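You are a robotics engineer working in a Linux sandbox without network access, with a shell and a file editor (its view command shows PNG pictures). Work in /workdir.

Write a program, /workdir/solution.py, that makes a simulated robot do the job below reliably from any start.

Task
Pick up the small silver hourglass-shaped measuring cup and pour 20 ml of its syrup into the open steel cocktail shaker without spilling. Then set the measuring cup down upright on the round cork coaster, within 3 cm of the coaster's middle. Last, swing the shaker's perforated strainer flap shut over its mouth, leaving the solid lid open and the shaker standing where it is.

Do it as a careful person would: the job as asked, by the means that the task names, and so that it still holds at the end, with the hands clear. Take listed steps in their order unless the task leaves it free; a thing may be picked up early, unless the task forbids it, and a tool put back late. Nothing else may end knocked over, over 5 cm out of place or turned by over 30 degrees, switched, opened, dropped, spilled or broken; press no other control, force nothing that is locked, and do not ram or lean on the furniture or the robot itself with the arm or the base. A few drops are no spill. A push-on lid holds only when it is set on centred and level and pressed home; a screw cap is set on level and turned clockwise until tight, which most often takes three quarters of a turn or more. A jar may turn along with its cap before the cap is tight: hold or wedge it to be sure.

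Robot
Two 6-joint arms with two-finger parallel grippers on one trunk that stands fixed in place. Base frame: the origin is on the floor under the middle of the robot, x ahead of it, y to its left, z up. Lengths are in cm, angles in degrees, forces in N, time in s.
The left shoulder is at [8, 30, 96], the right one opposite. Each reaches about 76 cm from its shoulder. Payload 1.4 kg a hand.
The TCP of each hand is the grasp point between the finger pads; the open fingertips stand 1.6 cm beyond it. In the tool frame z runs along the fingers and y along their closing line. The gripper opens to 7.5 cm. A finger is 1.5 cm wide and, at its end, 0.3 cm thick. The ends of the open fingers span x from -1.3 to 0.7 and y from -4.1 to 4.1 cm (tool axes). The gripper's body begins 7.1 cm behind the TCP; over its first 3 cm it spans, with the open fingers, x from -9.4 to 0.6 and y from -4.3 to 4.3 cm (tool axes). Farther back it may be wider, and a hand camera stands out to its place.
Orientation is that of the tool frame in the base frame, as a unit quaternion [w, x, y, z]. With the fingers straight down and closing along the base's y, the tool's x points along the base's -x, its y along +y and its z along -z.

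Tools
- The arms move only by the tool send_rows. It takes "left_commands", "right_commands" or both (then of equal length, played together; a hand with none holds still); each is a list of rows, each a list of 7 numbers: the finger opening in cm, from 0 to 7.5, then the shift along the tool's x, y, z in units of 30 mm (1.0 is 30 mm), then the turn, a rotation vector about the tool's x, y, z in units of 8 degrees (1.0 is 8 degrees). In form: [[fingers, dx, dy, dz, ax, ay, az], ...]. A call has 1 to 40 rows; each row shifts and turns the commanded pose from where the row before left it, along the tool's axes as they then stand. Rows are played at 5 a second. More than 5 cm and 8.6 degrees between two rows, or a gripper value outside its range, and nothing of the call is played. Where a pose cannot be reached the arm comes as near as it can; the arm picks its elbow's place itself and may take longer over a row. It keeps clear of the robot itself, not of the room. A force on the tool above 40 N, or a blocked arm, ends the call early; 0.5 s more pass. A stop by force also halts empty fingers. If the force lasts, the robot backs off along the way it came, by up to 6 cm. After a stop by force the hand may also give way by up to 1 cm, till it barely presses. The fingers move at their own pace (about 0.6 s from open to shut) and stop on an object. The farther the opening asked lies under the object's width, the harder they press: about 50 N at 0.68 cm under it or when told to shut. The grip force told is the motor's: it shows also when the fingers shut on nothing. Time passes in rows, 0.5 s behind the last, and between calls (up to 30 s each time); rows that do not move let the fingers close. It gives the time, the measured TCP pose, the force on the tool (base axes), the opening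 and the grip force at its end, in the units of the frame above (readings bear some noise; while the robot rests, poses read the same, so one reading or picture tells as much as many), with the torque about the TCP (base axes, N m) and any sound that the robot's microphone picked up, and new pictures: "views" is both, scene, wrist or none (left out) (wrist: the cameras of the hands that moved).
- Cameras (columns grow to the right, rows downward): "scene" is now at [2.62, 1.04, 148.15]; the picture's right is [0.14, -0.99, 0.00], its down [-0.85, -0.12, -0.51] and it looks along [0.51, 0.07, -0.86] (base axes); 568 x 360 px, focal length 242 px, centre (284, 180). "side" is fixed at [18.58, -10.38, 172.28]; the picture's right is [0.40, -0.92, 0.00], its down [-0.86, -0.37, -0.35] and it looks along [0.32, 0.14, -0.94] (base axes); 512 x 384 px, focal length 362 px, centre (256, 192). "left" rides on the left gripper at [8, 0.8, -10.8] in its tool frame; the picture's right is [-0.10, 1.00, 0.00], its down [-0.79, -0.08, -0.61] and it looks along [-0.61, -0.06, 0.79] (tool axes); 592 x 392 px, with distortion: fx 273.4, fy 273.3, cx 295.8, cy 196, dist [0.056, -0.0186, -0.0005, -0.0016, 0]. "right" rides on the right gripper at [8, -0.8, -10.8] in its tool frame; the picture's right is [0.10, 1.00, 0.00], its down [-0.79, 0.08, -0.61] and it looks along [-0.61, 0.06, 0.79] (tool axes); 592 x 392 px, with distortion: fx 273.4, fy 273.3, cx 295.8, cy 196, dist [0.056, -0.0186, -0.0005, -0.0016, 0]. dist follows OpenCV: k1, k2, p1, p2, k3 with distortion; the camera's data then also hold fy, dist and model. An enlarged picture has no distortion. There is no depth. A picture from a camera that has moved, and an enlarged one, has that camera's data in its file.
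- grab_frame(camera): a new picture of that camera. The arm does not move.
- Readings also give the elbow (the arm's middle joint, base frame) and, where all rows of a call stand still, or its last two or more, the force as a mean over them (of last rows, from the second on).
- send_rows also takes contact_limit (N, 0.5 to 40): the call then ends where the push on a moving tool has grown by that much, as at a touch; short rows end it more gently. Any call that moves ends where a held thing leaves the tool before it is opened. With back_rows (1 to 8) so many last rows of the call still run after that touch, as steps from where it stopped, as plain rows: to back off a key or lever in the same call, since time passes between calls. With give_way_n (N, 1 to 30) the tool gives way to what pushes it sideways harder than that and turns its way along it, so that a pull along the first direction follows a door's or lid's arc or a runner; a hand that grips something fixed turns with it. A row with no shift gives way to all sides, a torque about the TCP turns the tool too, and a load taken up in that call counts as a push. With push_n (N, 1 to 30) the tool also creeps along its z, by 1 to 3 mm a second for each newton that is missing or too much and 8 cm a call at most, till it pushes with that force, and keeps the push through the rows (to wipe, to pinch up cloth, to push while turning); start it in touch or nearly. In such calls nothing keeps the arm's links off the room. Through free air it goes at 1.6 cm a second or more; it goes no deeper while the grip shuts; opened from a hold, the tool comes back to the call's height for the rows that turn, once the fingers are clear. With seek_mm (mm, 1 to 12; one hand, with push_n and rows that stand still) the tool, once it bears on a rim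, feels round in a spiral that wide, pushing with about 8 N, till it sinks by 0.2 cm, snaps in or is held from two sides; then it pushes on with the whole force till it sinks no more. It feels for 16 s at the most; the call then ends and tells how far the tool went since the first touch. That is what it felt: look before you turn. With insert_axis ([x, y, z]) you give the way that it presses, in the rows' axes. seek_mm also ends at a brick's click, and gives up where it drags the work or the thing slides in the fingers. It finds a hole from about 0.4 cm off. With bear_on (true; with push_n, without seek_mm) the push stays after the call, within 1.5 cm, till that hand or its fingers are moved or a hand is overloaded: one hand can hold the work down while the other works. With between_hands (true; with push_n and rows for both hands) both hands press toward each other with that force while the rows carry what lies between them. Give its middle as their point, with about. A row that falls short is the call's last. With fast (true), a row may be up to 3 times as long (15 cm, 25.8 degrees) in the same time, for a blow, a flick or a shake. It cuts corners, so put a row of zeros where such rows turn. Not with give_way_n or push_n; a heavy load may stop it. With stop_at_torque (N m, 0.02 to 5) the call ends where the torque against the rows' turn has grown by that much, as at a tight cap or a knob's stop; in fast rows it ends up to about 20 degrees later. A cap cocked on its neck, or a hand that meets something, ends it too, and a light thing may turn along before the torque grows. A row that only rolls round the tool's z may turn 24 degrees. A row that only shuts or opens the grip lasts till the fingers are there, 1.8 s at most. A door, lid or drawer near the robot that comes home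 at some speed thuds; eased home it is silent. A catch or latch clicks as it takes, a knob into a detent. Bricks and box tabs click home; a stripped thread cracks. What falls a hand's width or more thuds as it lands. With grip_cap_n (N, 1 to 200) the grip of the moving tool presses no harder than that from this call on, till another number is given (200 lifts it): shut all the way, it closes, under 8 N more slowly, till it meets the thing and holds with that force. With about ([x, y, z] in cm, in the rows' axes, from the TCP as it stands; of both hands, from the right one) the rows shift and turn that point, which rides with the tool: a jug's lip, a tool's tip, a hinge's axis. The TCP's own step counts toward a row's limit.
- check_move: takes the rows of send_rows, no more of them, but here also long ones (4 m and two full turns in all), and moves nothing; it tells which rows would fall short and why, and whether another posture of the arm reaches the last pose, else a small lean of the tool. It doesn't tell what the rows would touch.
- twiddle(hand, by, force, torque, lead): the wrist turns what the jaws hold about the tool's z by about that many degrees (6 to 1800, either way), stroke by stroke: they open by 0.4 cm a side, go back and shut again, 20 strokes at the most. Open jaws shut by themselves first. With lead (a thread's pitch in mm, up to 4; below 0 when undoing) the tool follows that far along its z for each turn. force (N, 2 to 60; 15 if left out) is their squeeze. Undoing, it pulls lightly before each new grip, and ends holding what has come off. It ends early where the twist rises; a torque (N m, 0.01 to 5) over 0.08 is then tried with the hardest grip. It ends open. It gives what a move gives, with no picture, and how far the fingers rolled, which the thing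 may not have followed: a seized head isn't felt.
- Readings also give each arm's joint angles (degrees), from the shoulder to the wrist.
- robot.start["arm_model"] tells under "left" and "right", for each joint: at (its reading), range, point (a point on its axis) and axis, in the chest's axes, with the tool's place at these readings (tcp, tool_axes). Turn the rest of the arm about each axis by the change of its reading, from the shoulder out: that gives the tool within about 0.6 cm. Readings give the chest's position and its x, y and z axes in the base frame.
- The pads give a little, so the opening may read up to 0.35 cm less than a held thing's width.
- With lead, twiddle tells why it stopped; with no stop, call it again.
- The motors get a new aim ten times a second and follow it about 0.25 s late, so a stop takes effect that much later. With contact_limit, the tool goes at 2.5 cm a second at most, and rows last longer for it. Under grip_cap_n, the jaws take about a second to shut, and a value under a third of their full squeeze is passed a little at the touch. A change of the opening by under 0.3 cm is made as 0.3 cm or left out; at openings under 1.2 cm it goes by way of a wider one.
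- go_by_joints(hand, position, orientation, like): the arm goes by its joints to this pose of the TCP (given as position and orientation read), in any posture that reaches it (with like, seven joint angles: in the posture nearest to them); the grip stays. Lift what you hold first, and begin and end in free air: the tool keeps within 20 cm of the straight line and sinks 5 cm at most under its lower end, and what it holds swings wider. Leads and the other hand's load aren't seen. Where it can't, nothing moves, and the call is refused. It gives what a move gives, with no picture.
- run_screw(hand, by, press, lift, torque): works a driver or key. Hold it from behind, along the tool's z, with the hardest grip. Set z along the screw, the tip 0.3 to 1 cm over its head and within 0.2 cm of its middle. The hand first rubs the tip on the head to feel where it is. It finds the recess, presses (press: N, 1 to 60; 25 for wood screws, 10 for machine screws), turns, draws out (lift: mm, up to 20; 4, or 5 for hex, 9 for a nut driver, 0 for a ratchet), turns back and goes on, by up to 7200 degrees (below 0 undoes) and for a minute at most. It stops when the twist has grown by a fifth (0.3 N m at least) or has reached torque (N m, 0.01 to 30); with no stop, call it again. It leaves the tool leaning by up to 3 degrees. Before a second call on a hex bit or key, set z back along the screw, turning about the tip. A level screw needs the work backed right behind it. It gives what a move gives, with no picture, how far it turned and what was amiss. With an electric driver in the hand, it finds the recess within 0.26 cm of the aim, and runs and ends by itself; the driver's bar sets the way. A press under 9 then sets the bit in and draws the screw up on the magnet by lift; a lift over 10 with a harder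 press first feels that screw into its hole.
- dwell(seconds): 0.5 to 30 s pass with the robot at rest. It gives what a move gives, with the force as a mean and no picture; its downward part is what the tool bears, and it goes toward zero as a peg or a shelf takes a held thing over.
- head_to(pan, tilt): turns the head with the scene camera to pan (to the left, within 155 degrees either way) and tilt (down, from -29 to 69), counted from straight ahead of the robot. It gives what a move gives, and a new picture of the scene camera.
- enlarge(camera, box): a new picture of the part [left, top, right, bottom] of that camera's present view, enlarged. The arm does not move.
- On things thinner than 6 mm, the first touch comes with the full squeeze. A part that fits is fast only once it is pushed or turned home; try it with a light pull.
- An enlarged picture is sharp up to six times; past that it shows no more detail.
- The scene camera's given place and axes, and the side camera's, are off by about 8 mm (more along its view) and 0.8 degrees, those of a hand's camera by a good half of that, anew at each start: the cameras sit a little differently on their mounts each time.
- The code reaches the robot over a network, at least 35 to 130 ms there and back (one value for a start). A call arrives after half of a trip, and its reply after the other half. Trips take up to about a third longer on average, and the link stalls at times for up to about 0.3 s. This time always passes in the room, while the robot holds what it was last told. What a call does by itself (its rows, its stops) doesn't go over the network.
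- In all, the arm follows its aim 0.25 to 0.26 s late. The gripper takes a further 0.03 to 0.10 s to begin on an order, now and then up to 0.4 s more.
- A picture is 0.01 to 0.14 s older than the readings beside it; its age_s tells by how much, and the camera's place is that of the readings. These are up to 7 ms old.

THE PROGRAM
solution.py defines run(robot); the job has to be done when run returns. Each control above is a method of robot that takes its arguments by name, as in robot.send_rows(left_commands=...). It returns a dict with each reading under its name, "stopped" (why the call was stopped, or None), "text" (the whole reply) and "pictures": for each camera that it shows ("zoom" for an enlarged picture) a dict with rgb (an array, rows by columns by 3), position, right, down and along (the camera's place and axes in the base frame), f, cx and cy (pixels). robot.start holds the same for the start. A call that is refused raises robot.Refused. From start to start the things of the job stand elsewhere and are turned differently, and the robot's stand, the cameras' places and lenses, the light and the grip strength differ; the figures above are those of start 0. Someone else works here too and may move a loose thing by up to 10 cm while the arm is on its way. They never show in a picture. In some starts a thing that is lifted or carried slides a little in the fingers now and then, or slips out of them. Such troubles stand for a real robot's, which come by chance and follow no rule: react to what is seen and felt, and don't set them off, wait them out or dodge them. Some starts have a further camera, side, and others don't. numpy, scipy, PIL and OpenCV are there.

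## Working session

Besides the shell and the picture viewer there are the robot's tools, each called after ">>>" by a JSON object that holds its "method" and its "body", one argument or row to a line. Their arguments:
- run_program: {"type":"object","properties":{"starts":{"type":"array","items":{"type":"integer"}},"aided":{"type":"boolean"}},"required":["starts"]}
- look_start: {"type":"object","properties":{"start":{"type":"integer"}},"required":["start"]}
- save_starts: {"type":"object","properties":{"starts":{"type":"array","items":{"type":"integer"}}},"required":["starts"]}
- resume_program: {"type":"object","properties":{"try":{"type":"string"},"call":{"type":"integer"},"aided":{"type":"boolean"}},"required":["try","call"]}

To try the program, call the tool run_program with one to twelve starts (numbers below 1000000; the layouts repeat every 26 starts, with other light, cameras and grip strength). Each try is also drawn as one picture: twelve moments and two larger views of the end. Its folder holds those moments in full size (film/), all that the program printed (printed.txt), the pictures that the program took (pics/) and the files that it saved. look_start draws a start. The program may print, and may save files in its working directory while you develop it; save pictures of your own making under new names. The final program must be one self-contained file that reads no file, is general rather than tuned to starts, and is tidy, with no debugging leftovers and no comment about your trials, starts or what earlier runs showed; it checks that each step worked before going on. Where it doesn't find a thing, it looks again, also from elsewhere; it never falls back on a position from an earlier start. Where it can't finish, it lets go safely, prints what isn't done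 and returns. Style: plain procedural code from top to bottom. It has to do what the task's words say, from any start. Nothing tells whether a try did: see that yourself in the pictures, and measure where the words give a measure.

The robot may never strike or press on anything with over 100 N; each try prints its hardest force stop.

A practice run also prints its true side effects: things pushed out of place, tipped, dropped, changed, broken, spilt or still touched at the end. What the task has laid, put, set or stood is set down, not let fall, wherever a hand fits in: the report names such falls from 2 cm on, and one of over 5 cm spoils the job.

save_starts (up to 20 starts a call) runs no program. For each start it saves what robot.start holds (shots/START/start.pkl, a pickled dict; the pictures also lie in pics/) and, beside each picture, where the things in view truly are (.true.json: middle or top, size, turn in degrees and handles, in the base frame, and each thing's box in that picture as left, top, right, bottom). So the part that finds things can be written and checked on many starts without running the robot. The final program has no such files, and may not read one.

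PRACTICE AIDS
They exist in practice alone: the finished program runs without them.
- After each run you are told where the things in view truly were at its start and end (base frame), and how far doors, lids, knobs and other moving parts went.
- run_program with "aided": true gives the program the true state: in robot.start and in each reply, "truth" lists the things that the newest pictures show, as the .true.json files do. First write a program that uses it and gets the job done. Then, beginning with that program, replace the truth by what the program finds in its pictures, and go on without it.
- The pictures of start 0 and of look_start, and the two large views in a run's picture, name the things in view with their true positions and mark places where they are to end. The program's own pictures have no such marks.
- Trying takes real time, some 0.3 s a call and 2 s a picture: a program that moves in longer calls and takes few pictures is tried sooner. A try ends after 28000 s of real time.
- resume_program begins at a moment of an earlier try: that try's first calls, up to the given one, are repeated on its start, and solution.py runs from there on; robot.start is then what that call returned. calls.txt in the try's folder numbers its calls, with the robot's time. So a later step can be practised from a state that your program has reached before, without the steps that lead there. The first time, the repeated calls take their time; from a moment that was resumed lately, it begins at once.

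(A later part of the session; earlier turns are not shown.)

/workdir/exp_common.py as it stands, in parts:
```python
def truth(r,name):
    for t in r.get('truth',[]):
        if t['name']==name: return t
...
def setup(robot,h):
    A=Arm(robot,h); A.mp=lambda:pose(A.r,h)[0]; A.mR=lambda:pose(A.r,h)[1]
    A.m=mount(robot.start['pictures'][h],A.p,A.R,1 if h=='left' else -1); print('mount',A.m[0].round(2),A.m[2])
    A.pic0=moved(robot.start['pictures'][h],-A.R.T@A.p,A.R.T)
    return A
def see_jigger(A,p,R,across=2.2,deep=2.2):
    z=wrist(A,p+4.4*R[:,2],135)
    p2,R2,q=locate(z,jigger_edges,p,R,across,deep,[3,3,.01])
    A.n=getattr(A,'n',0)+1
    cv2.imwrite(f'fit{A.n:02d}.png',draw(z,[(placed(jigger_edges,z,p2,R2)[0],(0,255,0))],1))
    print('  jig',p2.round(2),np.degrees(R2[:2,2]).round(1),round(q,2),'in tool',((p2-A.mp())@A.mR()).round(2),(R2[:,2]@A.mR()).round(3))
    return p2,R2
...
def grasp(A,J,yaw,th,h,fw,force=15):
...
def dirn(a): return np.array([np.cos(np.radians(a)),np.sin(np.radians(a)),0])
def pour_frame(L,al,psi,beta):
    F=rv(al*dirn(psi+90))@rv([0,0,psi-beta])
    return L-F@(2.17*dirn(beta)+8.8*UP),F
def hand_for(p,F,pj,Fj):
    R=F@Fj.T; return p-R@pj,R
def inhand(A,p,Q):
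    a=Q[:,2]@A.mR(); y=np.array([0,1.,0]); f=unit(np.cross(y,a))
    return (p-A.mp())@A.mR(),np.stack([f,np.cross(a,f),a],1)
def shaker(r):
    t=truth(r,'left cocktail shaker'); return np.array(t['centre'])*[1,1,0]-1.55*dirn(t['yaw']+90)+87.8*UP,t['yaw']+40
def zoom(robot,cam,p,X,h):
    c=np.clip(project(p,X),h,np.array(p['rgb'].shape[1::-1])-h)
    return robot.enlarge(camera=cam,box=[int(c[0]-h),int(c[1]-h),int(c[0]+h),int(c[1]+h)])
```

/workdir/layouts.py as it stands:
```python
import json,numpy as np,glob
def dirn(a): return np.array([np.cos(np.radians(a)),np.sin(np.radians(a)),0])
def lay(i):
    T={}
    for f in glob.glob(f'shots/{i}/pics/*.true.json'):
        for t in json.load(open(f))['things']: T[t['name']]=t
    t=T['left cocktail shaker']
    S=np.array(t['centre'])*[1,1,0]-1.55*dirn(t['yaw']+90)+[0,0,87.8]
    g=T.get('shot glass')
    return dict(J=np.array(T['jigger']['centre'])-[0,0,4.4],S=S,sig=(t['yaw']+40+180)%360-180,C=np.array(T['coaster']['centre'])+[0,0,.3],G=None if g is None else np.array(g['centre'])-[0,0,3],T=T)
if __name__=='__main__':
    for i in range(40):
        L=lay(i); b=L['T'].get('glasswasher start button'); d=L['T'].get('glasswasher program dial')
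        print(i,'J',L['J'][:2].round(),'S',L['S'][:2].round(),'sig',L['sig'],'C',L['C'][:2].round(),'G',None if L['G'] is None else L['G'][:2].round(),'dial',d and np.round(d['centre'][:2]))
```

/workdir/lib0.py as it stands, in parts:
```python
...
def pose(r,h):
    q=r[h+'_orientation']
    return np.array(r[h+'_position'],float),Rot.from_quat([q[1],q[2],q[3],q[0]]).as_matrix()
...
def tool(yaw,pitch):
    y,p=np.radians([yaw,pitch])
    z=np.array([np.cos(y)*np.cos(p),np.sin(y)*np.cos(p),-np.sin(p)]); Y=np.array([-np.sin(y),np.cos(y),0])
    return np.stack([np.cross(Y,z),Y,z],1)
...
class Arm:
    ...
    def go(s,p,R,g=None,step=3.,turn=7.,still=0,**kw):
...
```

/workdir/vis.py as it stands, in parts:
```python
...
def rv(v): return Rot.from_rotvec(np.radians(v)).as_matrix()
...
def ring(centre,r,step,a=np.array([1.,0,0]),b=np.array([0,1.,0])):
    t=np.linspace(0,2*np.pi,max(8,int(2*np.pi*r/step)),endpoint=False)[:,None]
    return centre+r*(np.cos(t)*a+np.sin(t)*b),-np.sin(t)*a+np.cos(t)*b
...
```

View /workdir/v/m.png

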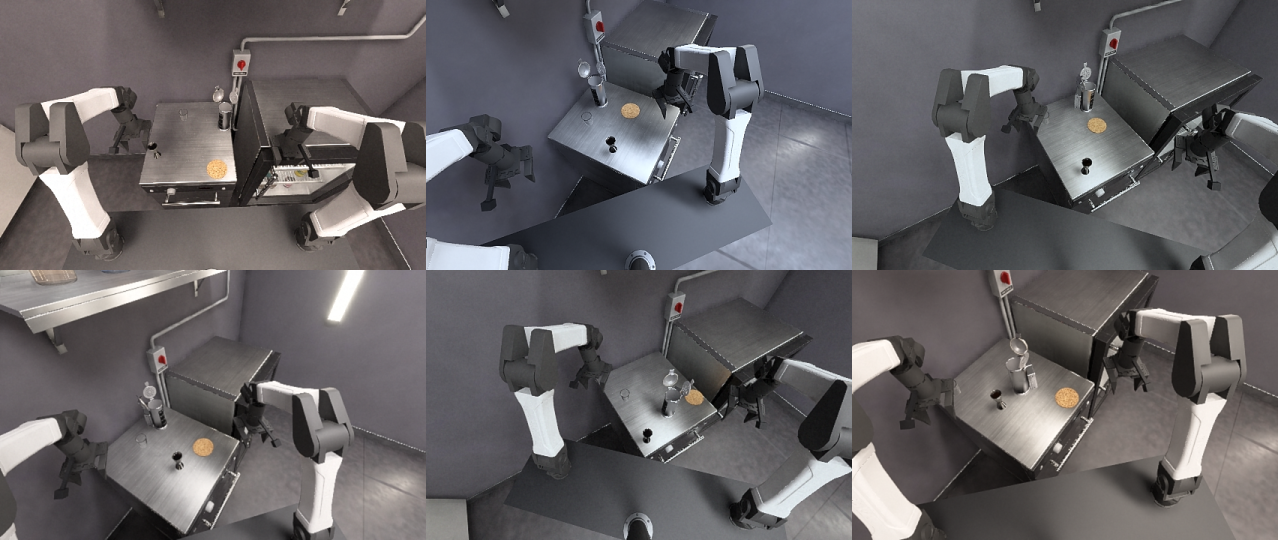

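```bash
cd /workdir
mkdir -p parts && cat > parts/10_geometry.py <<'E'
# ---------------------------------------------------------------- geometry


def unit(v):
    return v / np.linalg.norm(v, axis=-1, keepdims=True)


def heading(azimuth):
    a = np.radians(azimuth)
    return np.array([np.cos(a), np.sin(a), 0.0])


def azimuth_of(v):
    return np.degrees(np.arctan2(v[1], v[0]))


def wrap(angle):
    return (angle + 180) % 360 - 180


def turn(vector):
    """Rotation matrix of a rotation vector in degrees."""
    return cv2.Rodrigues(np.radians(np.asarray(vector, float)))[0]


def turn_between(R0, R1):
    """Rotation vector in degrees from R0 to R1, in R0's axes."""
    return Rotation.from_matrix(R0.T @ R1).as_rotvec(degrees=True)


def tool_axes(yaw, pitch, roll=0.0):
    """Tool frame whose fingers point to an azimuth and down by a pitch."""
    return turn(yaw * UP) @ turn([0, 90 + pitch, 0]) @ turn(roll * UP)


def angle_between(a, b):
    return np.degrees(np.arccos(np.clip(unit(a) @ unit(b), -1, 1)))


def leaning_to(axis):
    """Smallest rotation that takes the vertical to this axis."""
    v = np.cross(UP, axis)
    return turn(v / max(np.linalg.norm(v), 1e-9) * angle_between(UP, axis))


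def compose(a, b):
    """Poses are pairs (position, axes); b is given in a's frame."""
    return a[0] + a[1] @ b[0], a[1] @ b[1]


def inverse(a):
    return -a[1].T @ a[0], a[1].T


def shifted(pose, by):
    return pose[0] + by, pose[1]


def between(a, b, step, angle):
    """Evenly spaced poses after a, up to and including b."""
    w = turn_between(a[1], b[1])
    n = int(max(1, np.ceil(np.linalg.norm(b[0] - a[0]) / step), np.ceil(np.linalg.norm(w) / angle)))
    return [(a[0] + (b[0] - a[0]) * k / n, a[1] @ turn(w * k / n)) for k in range(1, n + 1)]


def grid(*axes):
    return np.stack(np.meshgrid(*axes, indexing="ij"), -1).reshape(-1, len(axes))


def span(half, step):
    return np.arange(-int(half / step), int(half / step) + 1) * step


E
cat > parts/40_model.py <<'E'
# ---------------------------------------------------------------- reach and clearance


def posture(hand, p, R):
    """For tool poses: the room left to the joints' limits (degrees) and points along the arm."""
    base = np.array([6.0, 30.0 * SIDE[hand], 96.0])
    wrist = p - R @ WRIST_TO_TCP
    out = unit((wrist - base) * [1, 1, 0])
    left = np.cross(UP, out)
    z = R[:, :, 2]
    link = np.arctan2((z * out).sum(1), z[:, 2]) % (2 * np.pi)
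    swing = np.degrees(np.arcsin(np.clip((z * left).sum(1), -1, 1)))
    roll = np.degrees(np.arctan2((R[:, :, 0] * left).sum(1), (R[:, :, 1] * left).sum(1)))
    knuckle = wrist - LINK * (np.sin(link)[:, None] * out + np.cos(link)[:, None] * UP)
    shoulder = base + 2 * out
    far, high = ((knuckle - shoulder) * out).sum(1), (knuckle - shoulder)[:, 2]
    length = np.hypot(far, high)
    bend = np.arccos(np.clip((length ** 2 - UPPER_ARM ** 2 - FOREARM ** 2) / (2 * UPPER_ARM * FOREARM), -1, 1))
    lean = np.arctan2(far, high) - np.arctan2(FOREARM * np.sin(bend), UPPER_ARM + FOREARM * np.cos(bend))
    elbow = shoulder + UPPER_ARM * (np.sin(lean)[:, None] * out + np.cos(lean)[:, None] * UP)
    spare = np.min([7 * (UPPER_ARM + FOREARM - 0.3 - length), 150 - np.degrees(bend),
                    86 - np.abs(np.degrees(link - lean - bend)), 80 - np.abs(swing), 114 - np.abs(roll)], 0)
    joints = [wrist, knuckle] + [knuckle + (elbow - knuckle) * t for t in (0.25, 0.5, 0.75, 1.0)]
    return spare, np.stack(joints, 1)


def hand_points(width):
    """Points on the hull of the fingers, the gripper's body and its camera, in the tool frame."""
    outline = [(0.8, 1.5, 0.3), (-1.3, 1.5, 0.3), (-2.0, 0.2, 0.4), (0.8, -1.4, 0.6), (-3.6, -2.0, 0.5),
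               (-5.2, -4.2, 0.6), (0.8, -3.5, 1.5), (0.8, -6.0, 2.3), (-3.0, -6.0, 2.3), (-9.0, -6.0, 1.0)]
    fingers = [(x, s * (width / 2 + thick), z) for x, z, thick in outline for s in (-1, 1)]
    body = grid([-9.4, -6.1, -2.7, 0.6], [-4.3, -1.5, 1.5, 4.3], [-7.1, -10.1])
    motor = grid([-7.0, -1.7], [-2.3, 2.3], [-13.0])
    stalk = [(x, 0, -12.3) for x in (1.0, 3.5, 6.0)]
    camera = grid([8.0, 10.6], [-2.0, 2.0], [-11.0, -13.8])
    return np.vstack([fingers, body, motor, stalk, camera])


def cup_points():
    """Points on the hull of the measuring cup, in its own frame."""
    return np.vstack([ring(z * UP, np.interp(z, CUP_Z, CUP_R), 1.3)[0] for z in (0, 6.0, CUP_HEIGHT)])


def outside_cylinder(P, centre, axis, radius, half):
    d = P - centre
    along = d @ axis
    across = np.sqrt(np.maximum((d * d).sum(-1) - along ** 2, 0)) - radius
    along = np.abs(along) - half
    return np.hypot(np.maximum(across, 0), np.maximum(along, 0)) + np.minimum(np.maximum(across, along), 0)


def flap_frame(azimuth, opening):
    """Hinge point, direction from the hinge to the tab, and outer normal of a flap, from the shaker's mouth."""
    out, a = heading(azimuth), np.radians(opening)
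    return HINGE_RADIUS * out, np.sin(a) * UP - np.cos(a) * out, np.cos(a) * UP + np.sin(a) * out


def outside_shaker(P, mouth, azimuth, strainer=True):
    middle = mouth - SHAKER_HEIGHT / 2 * UP
    gaps = [outside_cylinder(P, middle, UP, SHAKER_RADIUS, SHAKER_HEIGHT / 2),
            outside_cylinder(P, middle + 5 * heading(azimuth + HANDLE_AZIMUTH), UP, 1.9, SHAKER_HEIGHT / 2)]
    for offset, half in [(LID_AZIMUTH, 0.9)] + [(0, 0.3)] * strainer:
        hinge, up, normal = flap_frame(azimuth + offset, FLAP_OPEN)
        gaps.append(outside_cylinder(P, mouth + hinge + HINGE_RADIUS * up + 0.6 * half * normal, normal, 3.5, half))
        gaps.append(outside_cylinder(P, mouth + hinge + 8.2 * up, normal, 1.0, 0.3))
    return np.min(gaps, 0)


def outside_room(P, scene):
    """Distance from the wall, the switch on it, the neighbouring cabinet and the robot's own deck."""
    u, v, z = np.moveaxis((P - scene["top"][0]) @ scene["top"][1], -1, 0)
    return np.min([26.5 - u, np.maximum(v + 23, 19 - u), np.max([v + 31.5, -27 - u, z - 15.5], 0),
                   np.maximum(P[..., 0] - 16, P[..., 2] - 89)], 0)


def outside_things(P, scene, ignore):
    gaps = [outside_room(P, scene), outside_shaker(P, *scene["shaker"], "strainer" not in ignore)]
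    gaps += [outside_cylinder(P, foot + 3 * UP, UP, 2.7, 3) for foot in scene["glasses"]]
    if "cup" not in ignore:
        gaps.append(outside_cylinder(P, scene["cup"][0] + CUP_HEIGHT / 2 * UP, UP, CUP_R[-1], CUP_HEIGHT / 2))
    if "top" not in ignore:
        gaps.append(P[..., 2] - scene["top"][0][2])
    return np.min(gaps, 0)


def assess(hand, poses, scene, points, ignore=()):
    """For each tool pose: the room to the joints' limits and the clearance of hand, load and arm."""
    p, R = (np.array(x) for x in zip(*poses))
    spare, joints = posture(hand, p, R)
    gap = outside_things(p[:, None] + points @ R.transpose(0, 2, 1), scene, ignore).min(1)
    return spare, np.minimum(gap, outside_things(joints, scene, ignore).min(1) - ARM_RADIUS)


def merit(spare, gap, wanted_gap=4.0):
    """Negative where a pose is out of reach or too close; up to 1 where it is comfortable."""
    return np.minimum(np.minimum(spare / 15, (gap - MIN_GAP) / (wanted_gap - MIN_GAP)), 1)


E
cat > parts/00_head.py <<'E'
"""Pour 20 ml from the measuring cup into the shaker, set the cup on the coaster, shut the strainer flap.

Lengths are in cm and angles in degrees. Poses are pairs (position, axes).
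"""
import cv2
import numpy as np
from scipy.ndimage import map_coordinates
from scipy.spatial.transform import Rotation

UP = np.array([0.0, 0.0, 1.0])
SIDE = {"left": 1, "right": -1}
DOSE = 20.0

# The measuring cup: outer radius over height.
CUP_Z = [0.0, 3.35, 3.55, 8.8]
CUP_R = [1.86, 0.885, 0.885, 2.17]
CUP_HEIGHT = CUP_Z[-1]

# The shaker. Azimuths count from the strainer's hinge.
SHAKER_RADIUS = 3.4
SHAKER_HEIGHT = 15.8
HINGE_RADIUS = 4.2
HANDLE_AZIMUTH = 50.0
LID_AZIMUTH = 100.0
FLAP_OPEN = 102.0

COASTER_RADIUS = 5.0
COASTER_HEIGHT = 0.6

# The arms.
UPPER_ARM = 26.4
FOREARM = 25.23
LINK = 7.38
WRIST_TO_TCP = np.array([4.34, 0.0, 16.7])
ARM_RADIUS = 4.5
MIN_GAP = 1.2

E
cat > plan_test.py <<'E'
import time
exec(''.join(open(f'parts/{f}.py').read() for f in('00_head','10_geometry','40_model')))
from vis import ring
from layouts import lay
def truth_scene(i):
    L=lay(i); d=L['T']['glasswasher program dial']; yaw=azimuth_of(d['axis'])
    F=turn(yaw*UP); c=np.array(d['centre'])*[1,1,0]+F@(turn(-45*UP)@np.array([54.6-28.3,5.6+8.4,0]))+72*UP
    return dict(top=(c,F),shaker=(L['S'],L['sig']),cup=(L['J'],np.eye(3)),coaster=L['C'],glasses=[] if L['G'] is None else [L['G']])
def grip(th,h,b): return np.array([-b,0,h]),tool_axes(0,th)
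def pour_pose(lip,tilt,psi,beta):
    F=turn(tilt*heading(psi+90))@turn((psi-beta)*UP)
    return lip-F@(CUP_R[-1]*heading(beta)+CUP_HEIGHT*UP),F
def stand(hand,sc,foot,G,ign):
    best=(-99,)
    for yaw in range(-130,131,5):
        g=compose((foot,turn(yaw*UP)),G)
        ps=[shifted(g,-k*heading(yaw)+u*UP) for k,u in((0,0),(3.5,0),(7,1),(7,6),(0,6))]
        s,gap=assess(hand,ps,sc,hand_points(7.5),ign)
        m=merit(s,gap).min()
        if m>best[0]: best=(round(m,2),yaw,round(s.min()),round(gap.min(),1))
    return best
def pour(hand,sc,G,betas):
    pts=np.vstack([hand_points(4.2),(cup_points()-G[0])@G[1]]); best=(-99,)
    S=sc['shaker'][0]
    for beta in betas:
      for yaw in range(-100,101,10):
        psi=yaw+beta
        Hs=np.arange(5,17,1.5); tilts=(0,20,35,50,68)
        ps=[compose(pour_pose(S-.8*heading(psi)+H*UP,t,psi,beta),G) for t in tilts for H in Hs]
        s,gap=assess(hand,ps,sc,pts,('cup',))
        m=merit(s,gap,2.5).reshape(len(tilts),-1)
        mm=m[1:].min(0); k=(mm-.02*Hs).argmax()
        if mm[k]-.02*Hs[k]>best[0]: best=(round(mm[k]-.02*Hs[k],2),yaw,beta,Hs[k],round(s.reshape(5,-1)[1:,k].min()),round(gap.reshape(5,-1)[1:,k].min(),1))
    return best
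if __name__=='__main__':
    import sys
    th,h,b,be=map(float,sys.argv[1:5]); G=grip(th,h,b)
    for i in range(26):
        sc=truth_scene(i); t=time.time()
        print(i,*[' '.join([hand[0].upper(),*(str(tuple(map(float,x))).replace('.0,',',').replace(' ','') for x in(stand(hand,sc,sc['cup'][0],G,('cup','top')),pour(hand,sc,G,(-be,be)),stand(hand,sc,sc['coaster'],G,('cup','top'))))]) for hand in SIDE],sep=' | ')
E
time python3 plan_test.py 22 7.6 0.4 50
```

```text
0 | L (1,-90,15,7.7) (0.25,-60,-50,11,7,2.9) (1,-65,20,5.8) | R (1,80,16,5.7) (-3.34,0,-50,5,-49,-0.2) (1,-35,18,11.7)
1 | L (0.85,-75,13,6.3) (-2.31,-60,-50,5,-33,-0.1) (1,-80,27,5.3) | R (1,75,26,4.6) (-3.18,-10,-50,5,-46,0.7) (1,-25,16,8.7)
2 | L (1,-100,16,8.4) (-0.49,-70,-50,5,-6,0.7) (1,-85,17,5.3) | R (1,85,16,6.5) (-0.41,-10,-50,9.5,-3,1.5) (1,45,17,4.0)
3 | L (1,-90,17,8.2) (0.78,-40,-50,11,20,2.9) (1,-30,29,4.6) | R (1,80,16,6.3) (0.41,0,-50,11,9,2.9) (1,-30,22,4.6)
4 | L (1,-75,23,5.8) (0.45,-60,-50,11,10,2.9) (1,-60,51,4.6) | R (1,40,21,4.2) (-1.97,-10,-50,5,-28,0.6) (1,-30,17,9.1)
5 | L (0.62,-80,11,2.9) (0.78,-20,50,11,26,2.9) (1,-45,51,4.9) | R (1,85,17,6.4) (0.49,80,50,15.5,12,2.2) (1,-30,17,9.2)
6 | L (1,-50,16,7.8) (-1.51,10,50,5,-21,0.5) (1,-95,17,10.1) | R (1,30,24,4.0) (0.61,-10,-50,11,12,2.7) (-0.48,50,-5,-0.1)
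7 | L (1,-95,17,5.3) (0.78,-30,50,11,27,2.9) (1,-20,48,4.4) | R (0.95,95,14,6.6) (0.78,40,-50,11,16,2.6) (1,-20,27,4.4)
8 | L (1,-85,15,7.3) (-1.17,20,50,5,-16,0.6) (1,-80,22,6.1) | R (1,80,18,5.5) (-3.17,-10,-50,5,-46,-0.8) (1,-35,16,11.5)
9 | L (1,-95,16,8.3) (0.78,-60,-50,11,23,2.9) (1,-35,30,4.4) | R (1,70,19,7.7) (-1.45,70,50,5,-20,-0.6) (1,-35,17,4.4)
10 | L (1,-70,18,6.2) (0.78,-60,-50,11,38,2.9) (1,-95,18,9.5) | R (1,55,28,4.6) (-2.42,80,50,5,-35,-1.4) (1,80,16,7.3)
11 | L (1,-85,17,9.5) (-0.6,20,50,9.5,-2,0.7) (0.86,-20,13,4.5) | R (1,40,19,4.0) (-2.87,70,50,5,-42,0.6) (1,-20,30,4.5)
12 | L (1,-85,15,5.4) (0.78,-20,50,11,17,2.6) (1,-65,53,5.5) | R (1,65,18,5.3) (0.05,0,-50,9.5,6,1.5) (1,-35,15,9.2)
13 | L (1,-75,15,7.7) (-1.48,-60,-50,5,-21,-0.5) (1,-90,17,7.5) | R (1,60,27,5.1) (-2.1,-10,-50,5,-29,-1.4) (1,65,16,6.5)
14 | L (1,-90,15,11.0) (-0.07,0,50,9.5,9,1.4) (1,-40,35,4.2) | R (1,70,16,5.6) (-1.25,70,50,5,-17,-0.3) (1,-25,15,4.0)
15 | L (1,-75,16,9.4) (0.78,20,50,11,18,2.9) (1,-40,19,4.0) | R (1,50,27,4.5) (-2.62,0,-50,5,-38,-0.6) (1,-25,22,7.2)
16 | L (1,-85,16,7.9) (-2.31,-50,-50,5,-33,-1.2) (1,-40,55,4.2) | R (1,75,17,5.5) (-6.35,70,50,5,-94,0.7) (1,-10,17,6.4)
17 | L (1,-70,15,6.2) (0.78,-70,-50,11,34,2.9) (1,-60,49,4.1) | R (1,-5,19,4.5) (0.05,0,-50,9.5,4,1.5) (1,-30,15,8.3)
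18 | L (0.87,-95,13,4.1) (0.78,-40,50,11,18,2.9) (-0.28,0,-4,0.4) | R (1,100,17,5.5) (0.78,-20,-50,11,32,2.7) (1,20,23,4.7)
19 | L (0.91,-75,14,7.7) (0.69,40,50,15.5,19,2.5) (1,-55,27,4.4) | R (1,70,27,5.1) (-0.51,80,50,6.5,-5,0.7) (1,-40,15,9.9)
20 | L (1,-65,17,7.7) (-1.16,-60,-50,5,-16,0.5) (1,-85,21,5.6) | R (1,55,36,5.1) (-4.65,70,50,5,-68,-0.4) (1,-20,18,7.4)
21 | L (0.44,-80,7,2.8) (0.78,-20,50,11,36,2.9) (1,-45,18,5.4) | R (1,90,19,5.7) (0.78,40,50,11,18,2.9) (1,-40,18,7.3)
22 | L (1,-80,16,4.9) (0.78,-20,50,11,29,2.9) (1,-5,26,4.4) | R (0.43,55,17,2.4) (0.78,40,50,11,24,2.9) (1,-5,23,4.4)
23 | L (1,-85,17,8.9) (-1.47,20,50,5,-21,0.7) (1,-90,21,4.8) | R (1,45,18,4.8) (-4.36,-10,-50,5,-64,-0.6) (1,-30,16,8.8)
24 | L (1,-95,15,9.6) (-2.67,10,50,5,-39,0.5) (1,-55,18,7.1) | R (1,70,16,6.3) (-1.23,60,50,5,-17,-0.3) (1,-40,16,8.6)
25 | L (1,-55,16,6.5) (0.78,-70,-50,11,32,2.9) (1,-30,41,4.2) | R (1,25,19,4.5) (-0.96,0,-50,5,-10,0.1) (1,-30,19,4.2)
real	0m12.279s
user	0m12.189s
sys	0m0.104s
```

```bash
cd /workdir && cat > pt2.py <<'E'
from plan_test import *
for th,h,b in((22,7.6,.4),(18,8.2,.4),(13,3.6,1.3),(30,5,0)):
  G=grip(th,h,b); print('grip',th,h,b)
  for i in (1,2,6,8,11,13,16,20,23,24):
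    sc=truth_scene(i); o=[]
    for be in(60,70,80,90,105,120,135):
        r=max([pour(hand,sc,G,(-be,be))+(hand[0],) for hand in SIDE]); o.append(f'{be}:{r[0]:5.2f} {r[-1]}{r[1]:4d}{"+-"[r[2]<0]} H{r[3]:4.1f}')
    print(i,*o,sep=' |')
E
time python3 pt2.py
```

```text
grip 22 7.6 0.4
1 |60:-1.08 l -50- H 5.0 |70:-0.48 l -40- H 8.0 |80:-0.45 r  10- H 5.0 |90:-0.23 l -10- H 9.5 |105:-0.20 r  30- H 9.5 |120:-0.01 r  30- H 9.5 |135:-0.27 r  40- H11.0
2 |60: 0.64 r   0- H11.0 |70: 0.78 r -10- H11.0 |80: 0.78 l -50- H11.0 |90: 0.78 l -50- H11.0 |105: 0.78 l -40- H11.0 |120: 0.72 r -10- H14.0 |135: 0.69 r -10- H15.5
6 |60: 0.78 r   0- H11.0 |70: 0.78 r  10- H11.0 |80: 0.78 r  20- H11.0 |90: 0.78 r  30- H11.0 |105: 0.78 r  50- H11.0 |120: 0.72 r  60- H14.0 |135: 0.54 r  60- H15.5
8 |60:-0.48 l  10+ H 8.0 |70: 0.13 l   0+ H 9.5 |80: 0.56 l -10+ H11.0 |90: 0.75 l -10+ H12.5 |105: 0.72 l -10+ H14.0 |120: 0.69 l   0+ H14.0 |135: 0.69 l   0+ H15.5
11 |60: 0.08 l  20+ H11.0 |70: 0.69 l   0+ H15.5 |80: 0.75 l  10+ H12.5 |90: 0.72 l -10+ H14.0 |105: 0.69 l -30+ H15.5 |120: 0.72 l -40+ H14.0 |135: 0.65 l -50- H14.0
13 |60:-0.74 l  10+ H 8.0 |70:-0.19 l -10+ H11.0 |80: 0.30 l -20+ H12.5 |90: 0.48 l -20+ H14.0 |105: 0.59 l -20+ H15.5 |120: 0.54 r  30+ H14.0 |135: 0.69 r  30+ H14.0
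16 |60:-1.14 l  10+ H 5.0 |70:-0.69 l  10+ H 8.0 |80:-0.22 l -10+ H11.0 |90:-0.05 l -10+ H12.5 |105: 0.18 l -10+ H12.5 |120: 0.31 l -10+ H14.0 |135: 0.24 l -10+ H15.5
20 |60:-0.48 l -50- H 8.0 |70: 0.04 l -30- H11.0 |80: 0.44 l -20- H12.5 |90: 0.44 l -10- H14.0 |105: 0.17 l  10- H14.0 |120:-0.12 l  10- H15.5 |135:-0.17 l -30- H15.5
23 |60:-0.45 l  10+ H 6.5 |70: 0.10 l   0+ H 9.5 |80: 0.56 l -10+ H11.0 |90: 0.64 l -20+ H12.5 |105: 0.72 l -20+ H14.0 |120: 0.73 l   0+ H12.5 |135: 0.69 l -10+ H14.0
24 |60:-0.42 r   0- H 5.0 |70: 0.13 r   0- H 9.5 |80: 0.61 r  20- H11.0 |90: 0.78 r  30- H11.0 |105: 0.64 r  30- H15.5 |120: 0.38 r  40- H15.5 |135: 0.24 r  50- H15.5
grip 18 8.2 0.4
1 |60:-0.89 l -50- H 5.0 |70:-0.37 l -30- H 5.0 |80:-0.26 l -20- H 9.5 |90:-0.04 r  30- H 9.5 |105: 0.10 r  20- H 9.5 |120: 0.06 r  30- H11.0 |135:-0.11 r  40- H12.5
2 |60: 0.78 r -10- H11.0 |70: 0.78 r -10- H11.0 |80: 0.78 r   0- H11.0 |90: 0.78 l -50- H11.0 |105: 0.78 l -40- H11.0 |120: 0.72 r -20- H14.0 |135: 0.69 l -20- H15.5
6 |60: 0.78 r   0- H11.0 |70: 0.78 r  10- H11.0 |80: 0.78 r  20- H11.0 |90: 0.78 r  30- H11.0 |105: 0.78 r  50- H11.0 |120: 0.72 r  60- H14.0 |135: 0.34 r  60- H15.5
8 |60:-0.30 l  10+ H 9.5 |70: 0.54 l   0+ H11.0 |80: 0.76 l   0+ H11.0 |90: 0.75 l -10+ H12.5 |105: 0.72 l -10+ H14.0 |120: 0.69 l -20+ H15.5 |135: 0.69 l   0+ H15.5
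11 |60: 0.48 l  20+ H11.0 |70: 0.72 l  10+ H14.0 |80: 0.75 l  10+ H12.5 |90: 0.72 l -10+ H14.0 |105: 0.69 l -30+ H15.5 |120: 0.72 l -40+ H14.0 |135: 0.44 l -50- H14.0
13 |60:-0.48 l  10+ H 8.0 |70: 0.23 l   0+ H11.0 |80: 0.75 l -20+ H12.5 |90: 0.72 l -30+ H14.0 |105: 0.74 r  40+ H12.5 |120: 0.72 r  20+ H14.0 |135: 0.69 r  20+ H15.5
16 |60:-0.76 l  20+ H 5.0 |70:-0.32 l   0+ H 9.5 |80: 0.24 l -10+ H11.0 |90: 0.44 l -10+ H12.5 |105: 0.52 l -10+ H14.0 |120: 0.52 l -20+ H15.5 |135: 0.41 l -10+ H15.5
20 |60:-0.24 l -50- H 9.5 |70: 0.44 l -30- H11.0 |80: 0.44 l -20- H12.5 |90: 0.47 l   0- H14.0 |105: 0.43 l  10- H15.5 |120: 0.14 l  20- H14.0 |135:-0.30 l  20- H15.5
23 |60:-0.45 l  10+ H 6.5 |70: 0.26 l   0+ H11.0 |80: 0.78 l -10+ H11.0 |90: 0.78 l   0+ H11.0 |105: 0.75 l   0+ H12.5 |120: 0.72 l -20+ H14.0 |135: 0.69 l -20+ H15.5
24 |60:-0.36 r -10- H 9.5 |70: 0.23 r  10- H11.0 |80: 0.78 r  20- H11.0 |90: 0.78 r  30- H11.0 |105: 0.78 r  50- H11.0 |120: 0.59 r  50- H15.5 |135: 0.24 r  50- H15.5
grip 13 3.6 1.3
1 |60:-0.33 l -40- H 9.5 |70: 0.13 r  10- H 9.5 |80: 0.78 r  20- H11.0 |90: 0.78 r  20- H11.0 |105: 0.78 r  30- H11.0 |120: 0.51 r  40- H14.0 |135:-0.55 l  10- H15.5
2 |60: 0.78 r -20- H11.0 |70: 0.78 r -20- H11.0 |80: 0.78 r -20- H11.0 |90: 0.78 r -20- H11.0 |105: 0.78 l -40- H11.0 |120: 0.72 l -30- H14.0 |135: 0.69 l -20- H15.5
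6 |60: 0.78 r   0- H11.0 |70: 0.78 r  10- H11.0 |80: 0.78 r  20- H11.0 |90: 0.78 r  30- H11.0 |105: 0.78 r  50- H11.0 |120: 0.75 l -80+ H12.5 |135: 0.18 l -70+ H15.5
8 |60: 0.48 l  10+ H11.0 |70: 0.78 l  10+ H11.0 |80: 0.78 l  10+ H11.0 |90: 0.78 r  20+ H11.0 |105: 0.78 r  20+ H11.0 |120: 0.69 l   0+ H15.5 |135:-0.17 l -10+ H15.5
11 |60: 0.68 l  10+ H15.5 |70: 0.69 l  20+ H15.5 |80: 0.69 l  20+ H15.5 |90: 0.72 r  30+ H14.0 |105: 0.69 r  30+ H15.5 |120: 0.29 r  30+ H15.5 |135:-0.74 r  20+ H15.5
13 |60: 0.07 r  50+ H 9.5 |70: 0.78 r  30+ H11.0 |80: 0.78 r  30+ H11.0 |90: 0.78 r  30+ H11.0 |105: 0.78 r  40+ H11.0 |120: 0.72 r  30+ H14.0 |135: 0.05 r  20+ H15.5
16 |60:-0.15 l  10+ H 9.5 |70: 0.60 l  10+ H11.0 |80: 0.75 l   0+ H12.5 |90: 0.76 l  10+ H11.0 |105: 0.72 l   0+ H14.0 |120: 0.52 l -10+ H15.5 |135:-0.46 l -20+ H15.5
20 |60: 0.41 l -40- H12.5 |70: 0.69 l -20- H15.5 |80: 0.38 l -20- H15.5 |90: 0.24 l -10- H15.5 |105:-0.22 l -60+ H15.5 |120:-0.73 l -10- H15.5 |135:-0.86 l -70+ H15.5
23 |60: 0.25 l   0+ H11.0 |70: 0.78 l -10+ H11.0 |80: 0.78 l -10+ H11.0 |90: 0.78 l -10+ H11.0 |105: 0.78 l   0+ H11.0 |120: 0.74 l   0+ H12.5 |135: 0.36 l -20+ H15.5
24 |60: 0.55 r   0- H11.0 |70: 0.78 r  10- H11.0 |80: 0.78 r  20- H11.0 |90: 0.78 r  30- H11.0 |105: 0.78 r  50- H11.0 |120: 0.75 r  60- H12.5 |135: 0.56 r  60- H15.5
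grip 30 5 0
1 |60:-1.85 l -50- H 5.0 |70:-1.19 l   0+ H 5.0 |80:-0.85 l -30- H 8.0 |90:-0.58 l -20- H 8.0 |105:-0.78 l   0- H 6.5 |120:-0.96 r  30- H 8.0 |135:-1.02 r  30- H 9.5
2 |60:-0.02 r -10- H 9.5 |70: 0.54 r  10- H12.5 |80: 0.74 r   0- H12.5 |90: 0.72 r   0- H14.0 |105: 0.75 l -40- H12.5 |120: 0.75 l -20- H12.5 |135: 0.69 l -20- H15.5
6 |60: 0.78 r   0- H11.0 |70: 0.78 r  10- H11.0 |80: 0.78 r  20- H11.0 |90: 0.78 r  30- H11.0 |105: 0.75 r  50- H12.5 |120: 0.75 r  60- H12.5 |135: 0.69 r  60- H15.5
8 |60:-1.03 l  10+ H 6.5 |70:-0.59 l   0+ H 9.5 |80:-0.24 l -10+ H11.0 |90:-0.13 l -20+ H12.5 |105: 0.08 l -10+ H12.5 |120: 0.07 l -10+ H14.0 |135: 0.01 l -20+ H15.5
11 |60:-0.39 l  10+ H12.5 |70: 0.23 l   0+ H14.0 |80: 0.60 l   0+ H14.0 |90: 0.69 l -20+ H15.5 |105: 0.69 l -30+ H15.5 |120: 0.69 l -40+ H15.5 |135: 0.47 l -50- H15.5
13 |60:-1.23 l -50- H 6.5 |70:-0.83 l -10+ H 9.5 |80:-0.69 l -20+ H12.5 |90:-0.48 l -20+ H12.5 |105:-0.24 l -20+ H14.0 |120:-0.20 r  30+ H11.0 |135:-0.14 l -20+ H15.5
16 |60:-1.87 l  10+ H 5.0 |70:-1.22 l   0+ H 6.5 |80:-0.89 l   0+ H 8.0 |90:-0.75 l -10+ H 9.5 |105:-0.59 l -10+ H11.0 |120:-0.59 l -10+ H12.5 |135:-0.66 l -10+ H14.0
20 |60:-0.99 l -50- H 6.5 |70:-0.55 l -30- H 9.5 |80:-0.16 l -30- H11.0 |90:-0.06 l -20- H12.5 |105:-0.25 l -10- H14.0 |120:-0.39 l   0- H15.5 |135:-0.30 l -20- H15.5
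23 |60:-1.25 l  10+ H 6.5 |70:-0.84 l   0+ H 9.5 |80:-0.27 l -10+ H 9.5 |90:-0.19 l -20+ H11.0 |105: 0.14 l -20+ H11.0 |120: 0.15 l -20+ H12.5 |135: 0.07 l -20+ H14.0
24 |60:-1.06 r -10- H 5.0 |70:-0.40 r   0- H 6.5 |80:-0.06 r  10- H 9.5 |90: 0.09 r  20- H11.0 |105: 0.10 r  40- H 9.5 |120:-0.17 r  30- H15.5 |135:-0.17 r  30+ H15.5
real	1m24.009s
user	1m23.963s
sys	0m0.052s
```

```bash
cd /workdir && cat > e9.py <<'E'
def run(robot):
    import sys
    A=setup(robot,'left')
    J=np.array(truth(robot.start,'jigger')['centre'])-[0,0,4.4]
    S,sig=shaker(robot.start)
    hp=robot.head_to(pan=5,tilt=52)['pictures']['scene']; sp=robot.start['pictures']['side']
    yaw=-70; d=tool(yaw,0)[:,2]
    A.go(J-6*d+[0,0,20],tool(yaw,85),still=2)
    z=wrist(A,J+8*UP,60); print(truth(A.last,'jigger'))
    A.go(J-8*d+[0,0,16],tool(yaw,35))
    p,Q=grasp(A,J,yaw,20,7.9,-.5,force=25)
    zoom(robot,'side',sp,J+6*UP,32)
    pj,Fj=inhand(A,p,Q)
    A.go(A.p+[0,0,3],A.R,step=1.,still=2)
    A.go(A.p+[0,0,15],A.R,step=1.5,still=2)
    see_jigger(A,A.mp()+A.mR()@pj,A.mR()@Fj,.6,.8); print(truth(A.last,'jigger'))
    psi,beta=-115,-90
    L=S-.5*dirn(psi)+11.5*UP; off=np.zeros(3)
    for al in (0,10,10,20,25,30,35,40,45,50,55,60):
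        p,F=pour_frame(L,al,psi,beta)
        hp_,hR=hand_for(p+off,F,pj,Fj)
        r=A.go(hp_,hR,step=1.5,turn=1.5,views='wrist')
        z=zoom(robot,'side',sp,S+6*UP,60); t=truth(z,'jigger')
        if al>=20: z=robot.dwell(seconds=2)
        if t:
            e=np.array(t['centre'])-(p+4.4*F[:,2]); print(al,'tilt read',np.degrees(np.arccos((A.mR()@Fj)[2,2])).round(1),t['tilt'],e.round(2))
            if al<=10: off-=e*[1,1,0]
    see_jigger(A,A.mp()+A.mR()@pj,A.mR()@Fj,.6,.8)
    p,F=pour_frame(L,0,psi,beta)
    A.go(*hand_for(p+off,F,pj,Fj),turn=4)
    A.go(*hand_for(J+20*UP+off,rv([0,0,yaw]),pj,Fj))
    A.go(*hand_for(J+off+2*UP,rv([0,0,yaw]),pj,Fj))
    for i in range(6):
        r=A.go(A.p-.5*UP,A.R,still=2,views='wrist');t=truth(r,'jigger');print(t)
        if t and t['foot_top_z'][0]<72.05: break
    A.go(A.p-.5*UP,A.R,still=2)
    A.go(A.p,A.R,g=7.5,still=4)
    A.go(A.p-3*d+6*UP,A.R); A.go(J-3*d+[0,0,20],tool(yaw,90),still=2)
    z=wrist(A,J+8*UP,60)
E
cat lib0.py vis.py exp_common.py e9.py > solution.py
```

```text
(no output)
```

>>> {"method": "run_program", "body": {
  "starts": [3],
  "aided": true
}}

```text
start 3: the program ran to its end; ended at 86 s after 62 calls; force stops 0; side effects: none; picture: runs/009_start3/film.png
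truly, at the start (base frame, cm): jigger middle [36.1, -0.4, 76.4], turned -168.0 degrees; left cocktail shaker middle [58.5, 4.3, 79.9], turned -135.0 degrees; coaster middle [59.1, -15.3, 72.3], turned 88.0 degrees; left cocktail shaker strainer middle [56.9, 0.6, 92.5], turned to 102.0 degrees (shut 0.0, open 104.0); shot glass middle [51.9, 23.6, 75.0], turned 45.0 degrees; glasswasher start button middle [50.9, -22.6, 64.1], slid to -0.0 (shut 0.0, open 0.2); left cocktail shaker lid middle [63.1, 6.0, 91.9], turned to 102.1 degrees (shut 0.0, open 104.0); glasswasher program dial middle [31.9, -4.9, 64.7], turned to 0.0 degrees (shut 0.0, open 240.0)
truly, at the end (base frame, cm): jigger middle [37.1, -0.5, 76.4], turned -168.0 degrees; left cocktail shaker middle [58.5, 4.3, 79.9], turned -135.0 degrees; coaster middle [59.1, -15.3, 72.3], turned 88.0 degrees; left cocktail shaker strainer middle [56.9, 0.6, 92.5], turned to 102.1 degrees (shut 0.0, open 104.0); glasswasher start button middle [50.9, -22.6, 64.1], slid to -0.0 (shut 0.0, open 0.2); left cocktail shaker lid middle [63.2, 6.0, 91.9], turned to 102.5 degrees (shut 0.0, open 104.0); glasswasher program dial middle [31.9, -4.9, 64.7], turned to 0.0 degrees (shut 0.0, open 240.0); shot glass middle [51.9, 23.6, 75.0], turned 45.0 degrees
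truly, parts that move: left cocktail shaker strainer turns from 0 (shut) to 104 (open) degrees: 102 at the start, 102 to 102.1 on the way, 102.1 at the end; glasswasher start button slides from 0 (shut) to 2 (open) mm: -0 at the start, -0 to -0 on the way, -0 at the end; left cocktail shaker lid turns from 0 (shut) to 104 (open) degrees: 102.1 at the start, 102.1 to 102.5 on the way, 102.5 at the end; glasswasher program dial turns from 0 (shut) to 240 (open) degrees: 0 at the start, 0 to 0 on the way, 0 at the end; glasswasher door turns from 0 (shut) to 88 (open) degrees: -0 at the start, -0 to -0 on the way, -0 at the end; glasswasher power button slides from 0 (shut) to 2 (open) mm: -0 at the start, -0 to -0 on the way, -0 at the end; machine isolator switch turns from 0 (shut) to 90 (open) degrees: 90 at the start, 90 to 90 on the way, 90 at the end
 tilt read 44.2 45 [ 0.12 -0.26 -0.62]
go [ 58.6   7.4 100.4] err [-0.    0.18 -0.03] [-0.3  0.9 -0.2] q [32.5, 26.2, 0.0, 102.2, -22.6, 113.0, -44.9] F [3.2, -2.0, 1.4] w 4.18 26.3 None
50 tilt read 49.4 51 [ 0.17 -0.27 -0.53]
go [ 58.6   7.3 100.6] err [-0.08  0.23  0.09] [-0.5  0.6 -0.1] q [33.3, 26.6, 0.0, 103.2, -25.8, 115.0, -49.8] F [-2.0, 3.3, -0.7] w 4.18 25.6 None
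55 tilt read 54.3 56 [ 0.14 -0.14 -0.35]
go [ 58.5   7.2 100.7] err [-0.05  0.12 -0.08] [-0.5  0.9 -0.1] q [34.2, 27.7, 0.0, 103.7, -28.5, 116.9, -54.8] F [-2.0, 2.3, 1.8] w 4.18 26.0 None
60 tilt read 59.2 60 [ 0.12 -0.29 -0.58]
  jig [61.39 13.38 96.59] [-20.6 -44.6] 0.61 in tool [7.28 0.02 2.95] [-0.931 -0.004 -0.364]
go [58.7  7.5 98.4] err [-0.32  0.01 -1.41] [ 0.7  1.9 -0.4] q [22.5, 25.2, 0.0, 100.3, -12.2, 87.2, -0.7] F [0.4, -0.7, -1.4] w 4.18 25.9 None
go [36.3 -0.7 99.9] err [ 0.44  0.28 -0.45] [0.1 0.7 0.5] q [33.7, -1.5, 0.0, 127.4, -9.8, 56.7, -13.9] F [5.2, -2.7, -0.8] w 4.18 26.3 None
go [36.3 -0.7 81.9] err [0.13 0.14 0.3 ] [-0.1  0.5  0.3] q [34.2, 29.7, 0.0, 142.3, -56.2, 57.0, -13.7] F [-0.1, 0.6, 3.1] w 4.18 25.9 None
go [36.3 -0.7 81.4] err [-0.01  0.22  0.05] [0.2 1.  0.3] q [34.2, 31.1, 0.0, 142.3, -57.1, 57.0, -13.7] F [0.5, 0.6, 2.1] w 4.18 25.3 None
{'name': 'jigger', 'centre': [36.8, -0.3, 77.3], 'size': [4.4, 4.2, 8.8], 'yaw': -168.0, 'tilt': 2, 'foot_top_z': [72.8, 81.8]}
go [36.3 -0.7 80.9] err [-0.07  0.23 -0.13] [0.2 1.  0.3] q [34.3, 32.8, 0.0, 142.3, -58.7, 57.0, -13.7] F [0.5, 0.6, 1.8] w 4.18 25.7 None
{'name': 'jigger', 'centre': [36.7, -0.3, 76.6], 'size': [4.4, 4.2, 8.8], 'yaw': -168.0, 'tilt': 2, 'foot_top_z': [72.1, 81.1]}
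go [36.3 -0.7 80.4] err [0.07 0.12 0.22] [-0.2  0.2  0.4] q [34.3, 33.9, 0.0, 142.3, -60.7, 57.0, -13.7] F [-1.0, 1.3, 3.6] w 4.18 26.0 None
{'name': 'jigger', 'centre': [36.9, -0.4, 76.4], 'size': [4.4, 4.2, 8.8], 'yaw': -168.0, 'tilt': 2, 'foot_top_z': [72.0, 80.9]}
go [36.3 -0.7 79.9] err [ 0.13 -0.02  0.67] [-0.9 -0.5  0.1] q [34.3, 34.8, 0.0, 142.2, -62.5, 56.8, -13.7] F [-2.4, 2.1, 4.2] w 4.18 25.7 None
go [36.3 -0.7 79.9] err [0.18 0.01 0.71] [-0.9 -0.4  0.2] q [34.2, 34.8, 0.0, 142.2, -62.5, 56.8, -13.7] F [0.3, 0.7, 0.6] w 7.47 0.1 None
go [35.3  2.1 85.9] err [-0.   -0.13 -0.14] [-0.3  0.2  0. ] q [31.2, 17.5, 0.0, 147.3, -48.3, 54.0, -15.5] F [2.0, -3.5, -2.6] w 7.47 0.1 None
go [35.1  2.4 92. ] err [-0.15  0.25  0.22] [-0.8 -0.1 -0.2] q [45.8, 38.1, 0.0, 66.8, 74.5, 89.5, -24.4] F [-2.8, 3.9, -1.2] w 7.47 0.0 None
```

```bash
cd /workdir && cut -c1-200 runs/009_start3/printed.txt | head -36; ls runs/009_start3/pics/*.png | xargs -n1 basename | tr '\n' ' '
```

```text
mount [-0.95 -0.06  1.92] 0.8148357467966274
go [34.   5.2 92. ] err [0.15 0.3  0.25] [-0.1 -0.3  0.2] q [43.0, 27.5, 0.0, 82.7, 65.2, 87.9, -26.7] F [-1.3, -0.5, 0.1] w 7.5 0.0 None
{'name': 'jigger', 'centre': [36.1, -0.4, 76.4], 'size': [4.4, 4.2, 8.8], 'yaw': -168.0, 'tilt': 0, 'foot_top_z': [72.0, 80.8]}
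go [33.4  7.1 88. ] err [-0.   -0.12 -0.1 ] [ 0.6  0.1 -0.3] q [28.3, 0.2, 0.0, 143.3, -9.6, 57.1, -27.7] F [2.6, -1.9, 2.4] w 7.5 0.1 None
go [33.7  6.2 84.9] err [ 0.22 -0.1   0.22] [ 0.4 -0.5 -0. ] q [24.9, 14.8, 0.0, 155.4, -52.8, 48.4, -19.6] F [-0.5, 0.0, 3.6] w 7.5 0.1 None
go [33.7  6.2 82.4] err [ 0.1  -0.1   0.27] [ 0.2 -0.4 -0.2] q [24.9, 23.2, 0.0, 156.1, -62.0, 48.2, -19.4] F [-0.4, -1.1, 3.7] w 7.5 0.1 None
  jig [35.68 -0.79 72.84] [0.4 0.4] 0.78 in tool [ 6.8  -0.64 10.03] [-0.938  0.016 -0.346]
go [35.6 -0.3 81.2] err [-0.06  0.23  0.03] [-0.1 -0.4 -0.3] q [34.0, 32.5, 0.0, 145.5, -64.1, 56.0, -13.8] F [-1.7, 3.7, 4.4] w 7.5 0.1 None
  jig [35.63 -1.08 72.76] [0.3 0.9] 0.82 in tool [ 7.67 -0.21  3.82] [-0.938  0.008 -0.347]
go [35.6 -0.7 80.6] err [-0.19  0.27 -0.09] [ 0.2  0.3 -0.1] q [34.7, 34.9, 0.0, 144.9, -66.3, 56.7, -12.7] F [-1.3, 1.2, 2.6] w 7.5 0.1 None
  jig [35.54 -0.77 72.72] [-0.2  1.3] 0.69 in tool [7.24 0.15 2.95] [-0.935 -0.008 -0.355]
go [35.6 -0.7 80.6] err [-0.09  0.19 -0.07] [0.2 0.1 0.1] q [34.8, 34.9, 0.0, 144.7, -66.2, 56.9, -12.6] F [-0.4, 2.0, 2.2] w 4.19 26.7 None
  jig [35.56 -0.87 72.69] [-0.5  1.7] 0.72 in tool [7.29 0.04 2.96] [-0.932 -0.008 -0.363]
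{'name': 'jigger', 'centre': [36.1, -0.4, 76.4], 'size': [4.4, 4.2, 8.8], 'yaw': -168.0, 'tilt': 0, 'foot_top_z': [72.0, 80.8]}
go [35.6 -0.7 83.6] err [-0.17  0.14 -0.63] [0.8 0.8 0.2] q [34.9, 27.6, 0.0, 144.9, -58.2, 57.2, -12.6] F [1.8, -0.9, -4.1] w 4.19 26.0 None
go [35.6 -0.7 98.6] err [-0.22  0.33 -1.39] [1.3 1.6 0. ] q [34.8, -1.6, 0.0, 133.6, -16.8, 57.0, -12.8] F [1.5, 0.4, -2.4] w 4.19 26.6 None
  jig [35.27 -0.64 89.38] [0.7 1.3] 0.64 in tool [7.25 0.06 3.02] [-0.927 -0.008 -0.374]
{'name': 'jigger', 'centre': [35.7, -0.3, 93.0], 'size': [4.4, 4.2, 8.8], 'yaw': -168.0, 'tilt': 2, 'foot_top_z': [88.5, 97.5]}
go [58.4  7.9 98.4] err [-0.58 -0.16 -0.55] [ 0.4  0.9 -0.5] q [22.4, 23.3, 0.0, 101.9, -12.9, 86.9, -0.8] F [-8.5, 1.9, -2.3] w 4.19 26.7 None
0 tilt read 1.0 3 [-0.63 -0.22 -1.2 ]
go [59.1  8.2 98.8] err [-0.27  0.19 -0.65] [-0.2  1.5 -0.1] q [23.4, 24.3, 0.0, 100.0, -12.1, 91.6, -8.8] F [-1.2, 1.9, -0.4] w 4.19 26.3 None
10 tilt read 9.3 11 [ 0.36  0.62 -1.24]
go [58.8  7.6 98.8] err [-0.21  0.22 -0.62] [ 0.3  1.3 -0.2] q [24.3, 24.3, 0.0, 100.0, -12.0, 92.6, -9.0] F [0.4, 0.2, 0.0] w 4.19 26.7 None
10 tilt read 9.8 11 [ 0.06  0.02 -1.24]
go [58.7  7.6 99.2] err [-0.14  0.24 -0.5 ] [0.2 1.3 0.1] q [26.6, 24.3, 0.0, 99.9, -12.6, 98.4, -17.3] F [3.8, -0.6, 0.4] w 4.19 26.9 None
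20 tilt read 19.6 21 [-0.01  0.04 -1.11]
go [58.7  7.6 99.4] err [-0.15  0.16 -0.41] [-0.1  1.5  0. ] q [27.7, 24.3, 0.0, 100.0, -13.3, 100.9, -21.4] F [-3.1, 1.9, -0.6] w 4.18 26.6 None
25 tilt read 24.3 26 [-0.03 -0.12 -0.93]
go [58.7  7.6 99.6] err [-0.11  0.15 -0.18] [-0.3  1.2 -0. ] q [28.7, 24.4, 0.0, 100.2, -14.4, 103.5, -25.8] F [0.7, 0.0, 1.5] w 4.18 26.2 None
30 tilt read 29.2 30 [ 0.06 -0.15 -0.77]
go [58.7  7.6 99.8] err [-0.14  0.13 -0.26] [-0.2  1.2 -0.2] q [29.7, 24.7, 0.0, 100.9, -16.4, 105.9, -30.5] F [-0.9, 0.7, 2.1] w 4.18 25.6 None
35 tilt read 34.3 36 [ 0.07 -0.15 -0.74]
go [ 58.7   7.5 100. ] err [-0.1   0.07 -0.04] [-0.4  1.  -0.5] q [30.7, 25.0, 0.0, 101.1, -18.0, 108.1, -35.1] F [0.8, 0.8, 0.3] w 4.18 26.9 None
40 tilt read 39.2 40 [ 0.09 -0.22 -0.52]
go [ 58.7   7.5 100.2] err [-0.08  0.12 -0.1 ] [-0.4  1.2 -0.3] q [31.6, 25.6, 0.0, 101.6, -20.0, 110.6, -39.8] F [-0.2, 0.8, 1.6] w 4.18 26.1 None
45 tilt read 44.2 45 [ 0.12 -0.26 -0.62]
000_left.png 000_right.png 000_scene.png 000_side.png 001_scene.png 003_zoom.png 008_zoom.png 010_zoom.png 013_zoom.png 015_zoom.png 016_zoom.png 020_zoom.png 021_left.png 023_zoom.png 024_left.png 025_zoom.png 026_left.png 027_zoom.png 028_left.png 029_zoom.png 032_left.png 033_zoom.png 036_left.png 037_zoom.png 039_left.png 041_zoom.png 043_left.png 044_zoom.png 047_left.png 048_zoom.png 050_left.png 052_zoom.png 054_left.png 055_zoom.png 058_left.png 059_zoom.png 061_zoom.png 066_left.png 068_left.png 069_left.png 075_zoom.png 
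```

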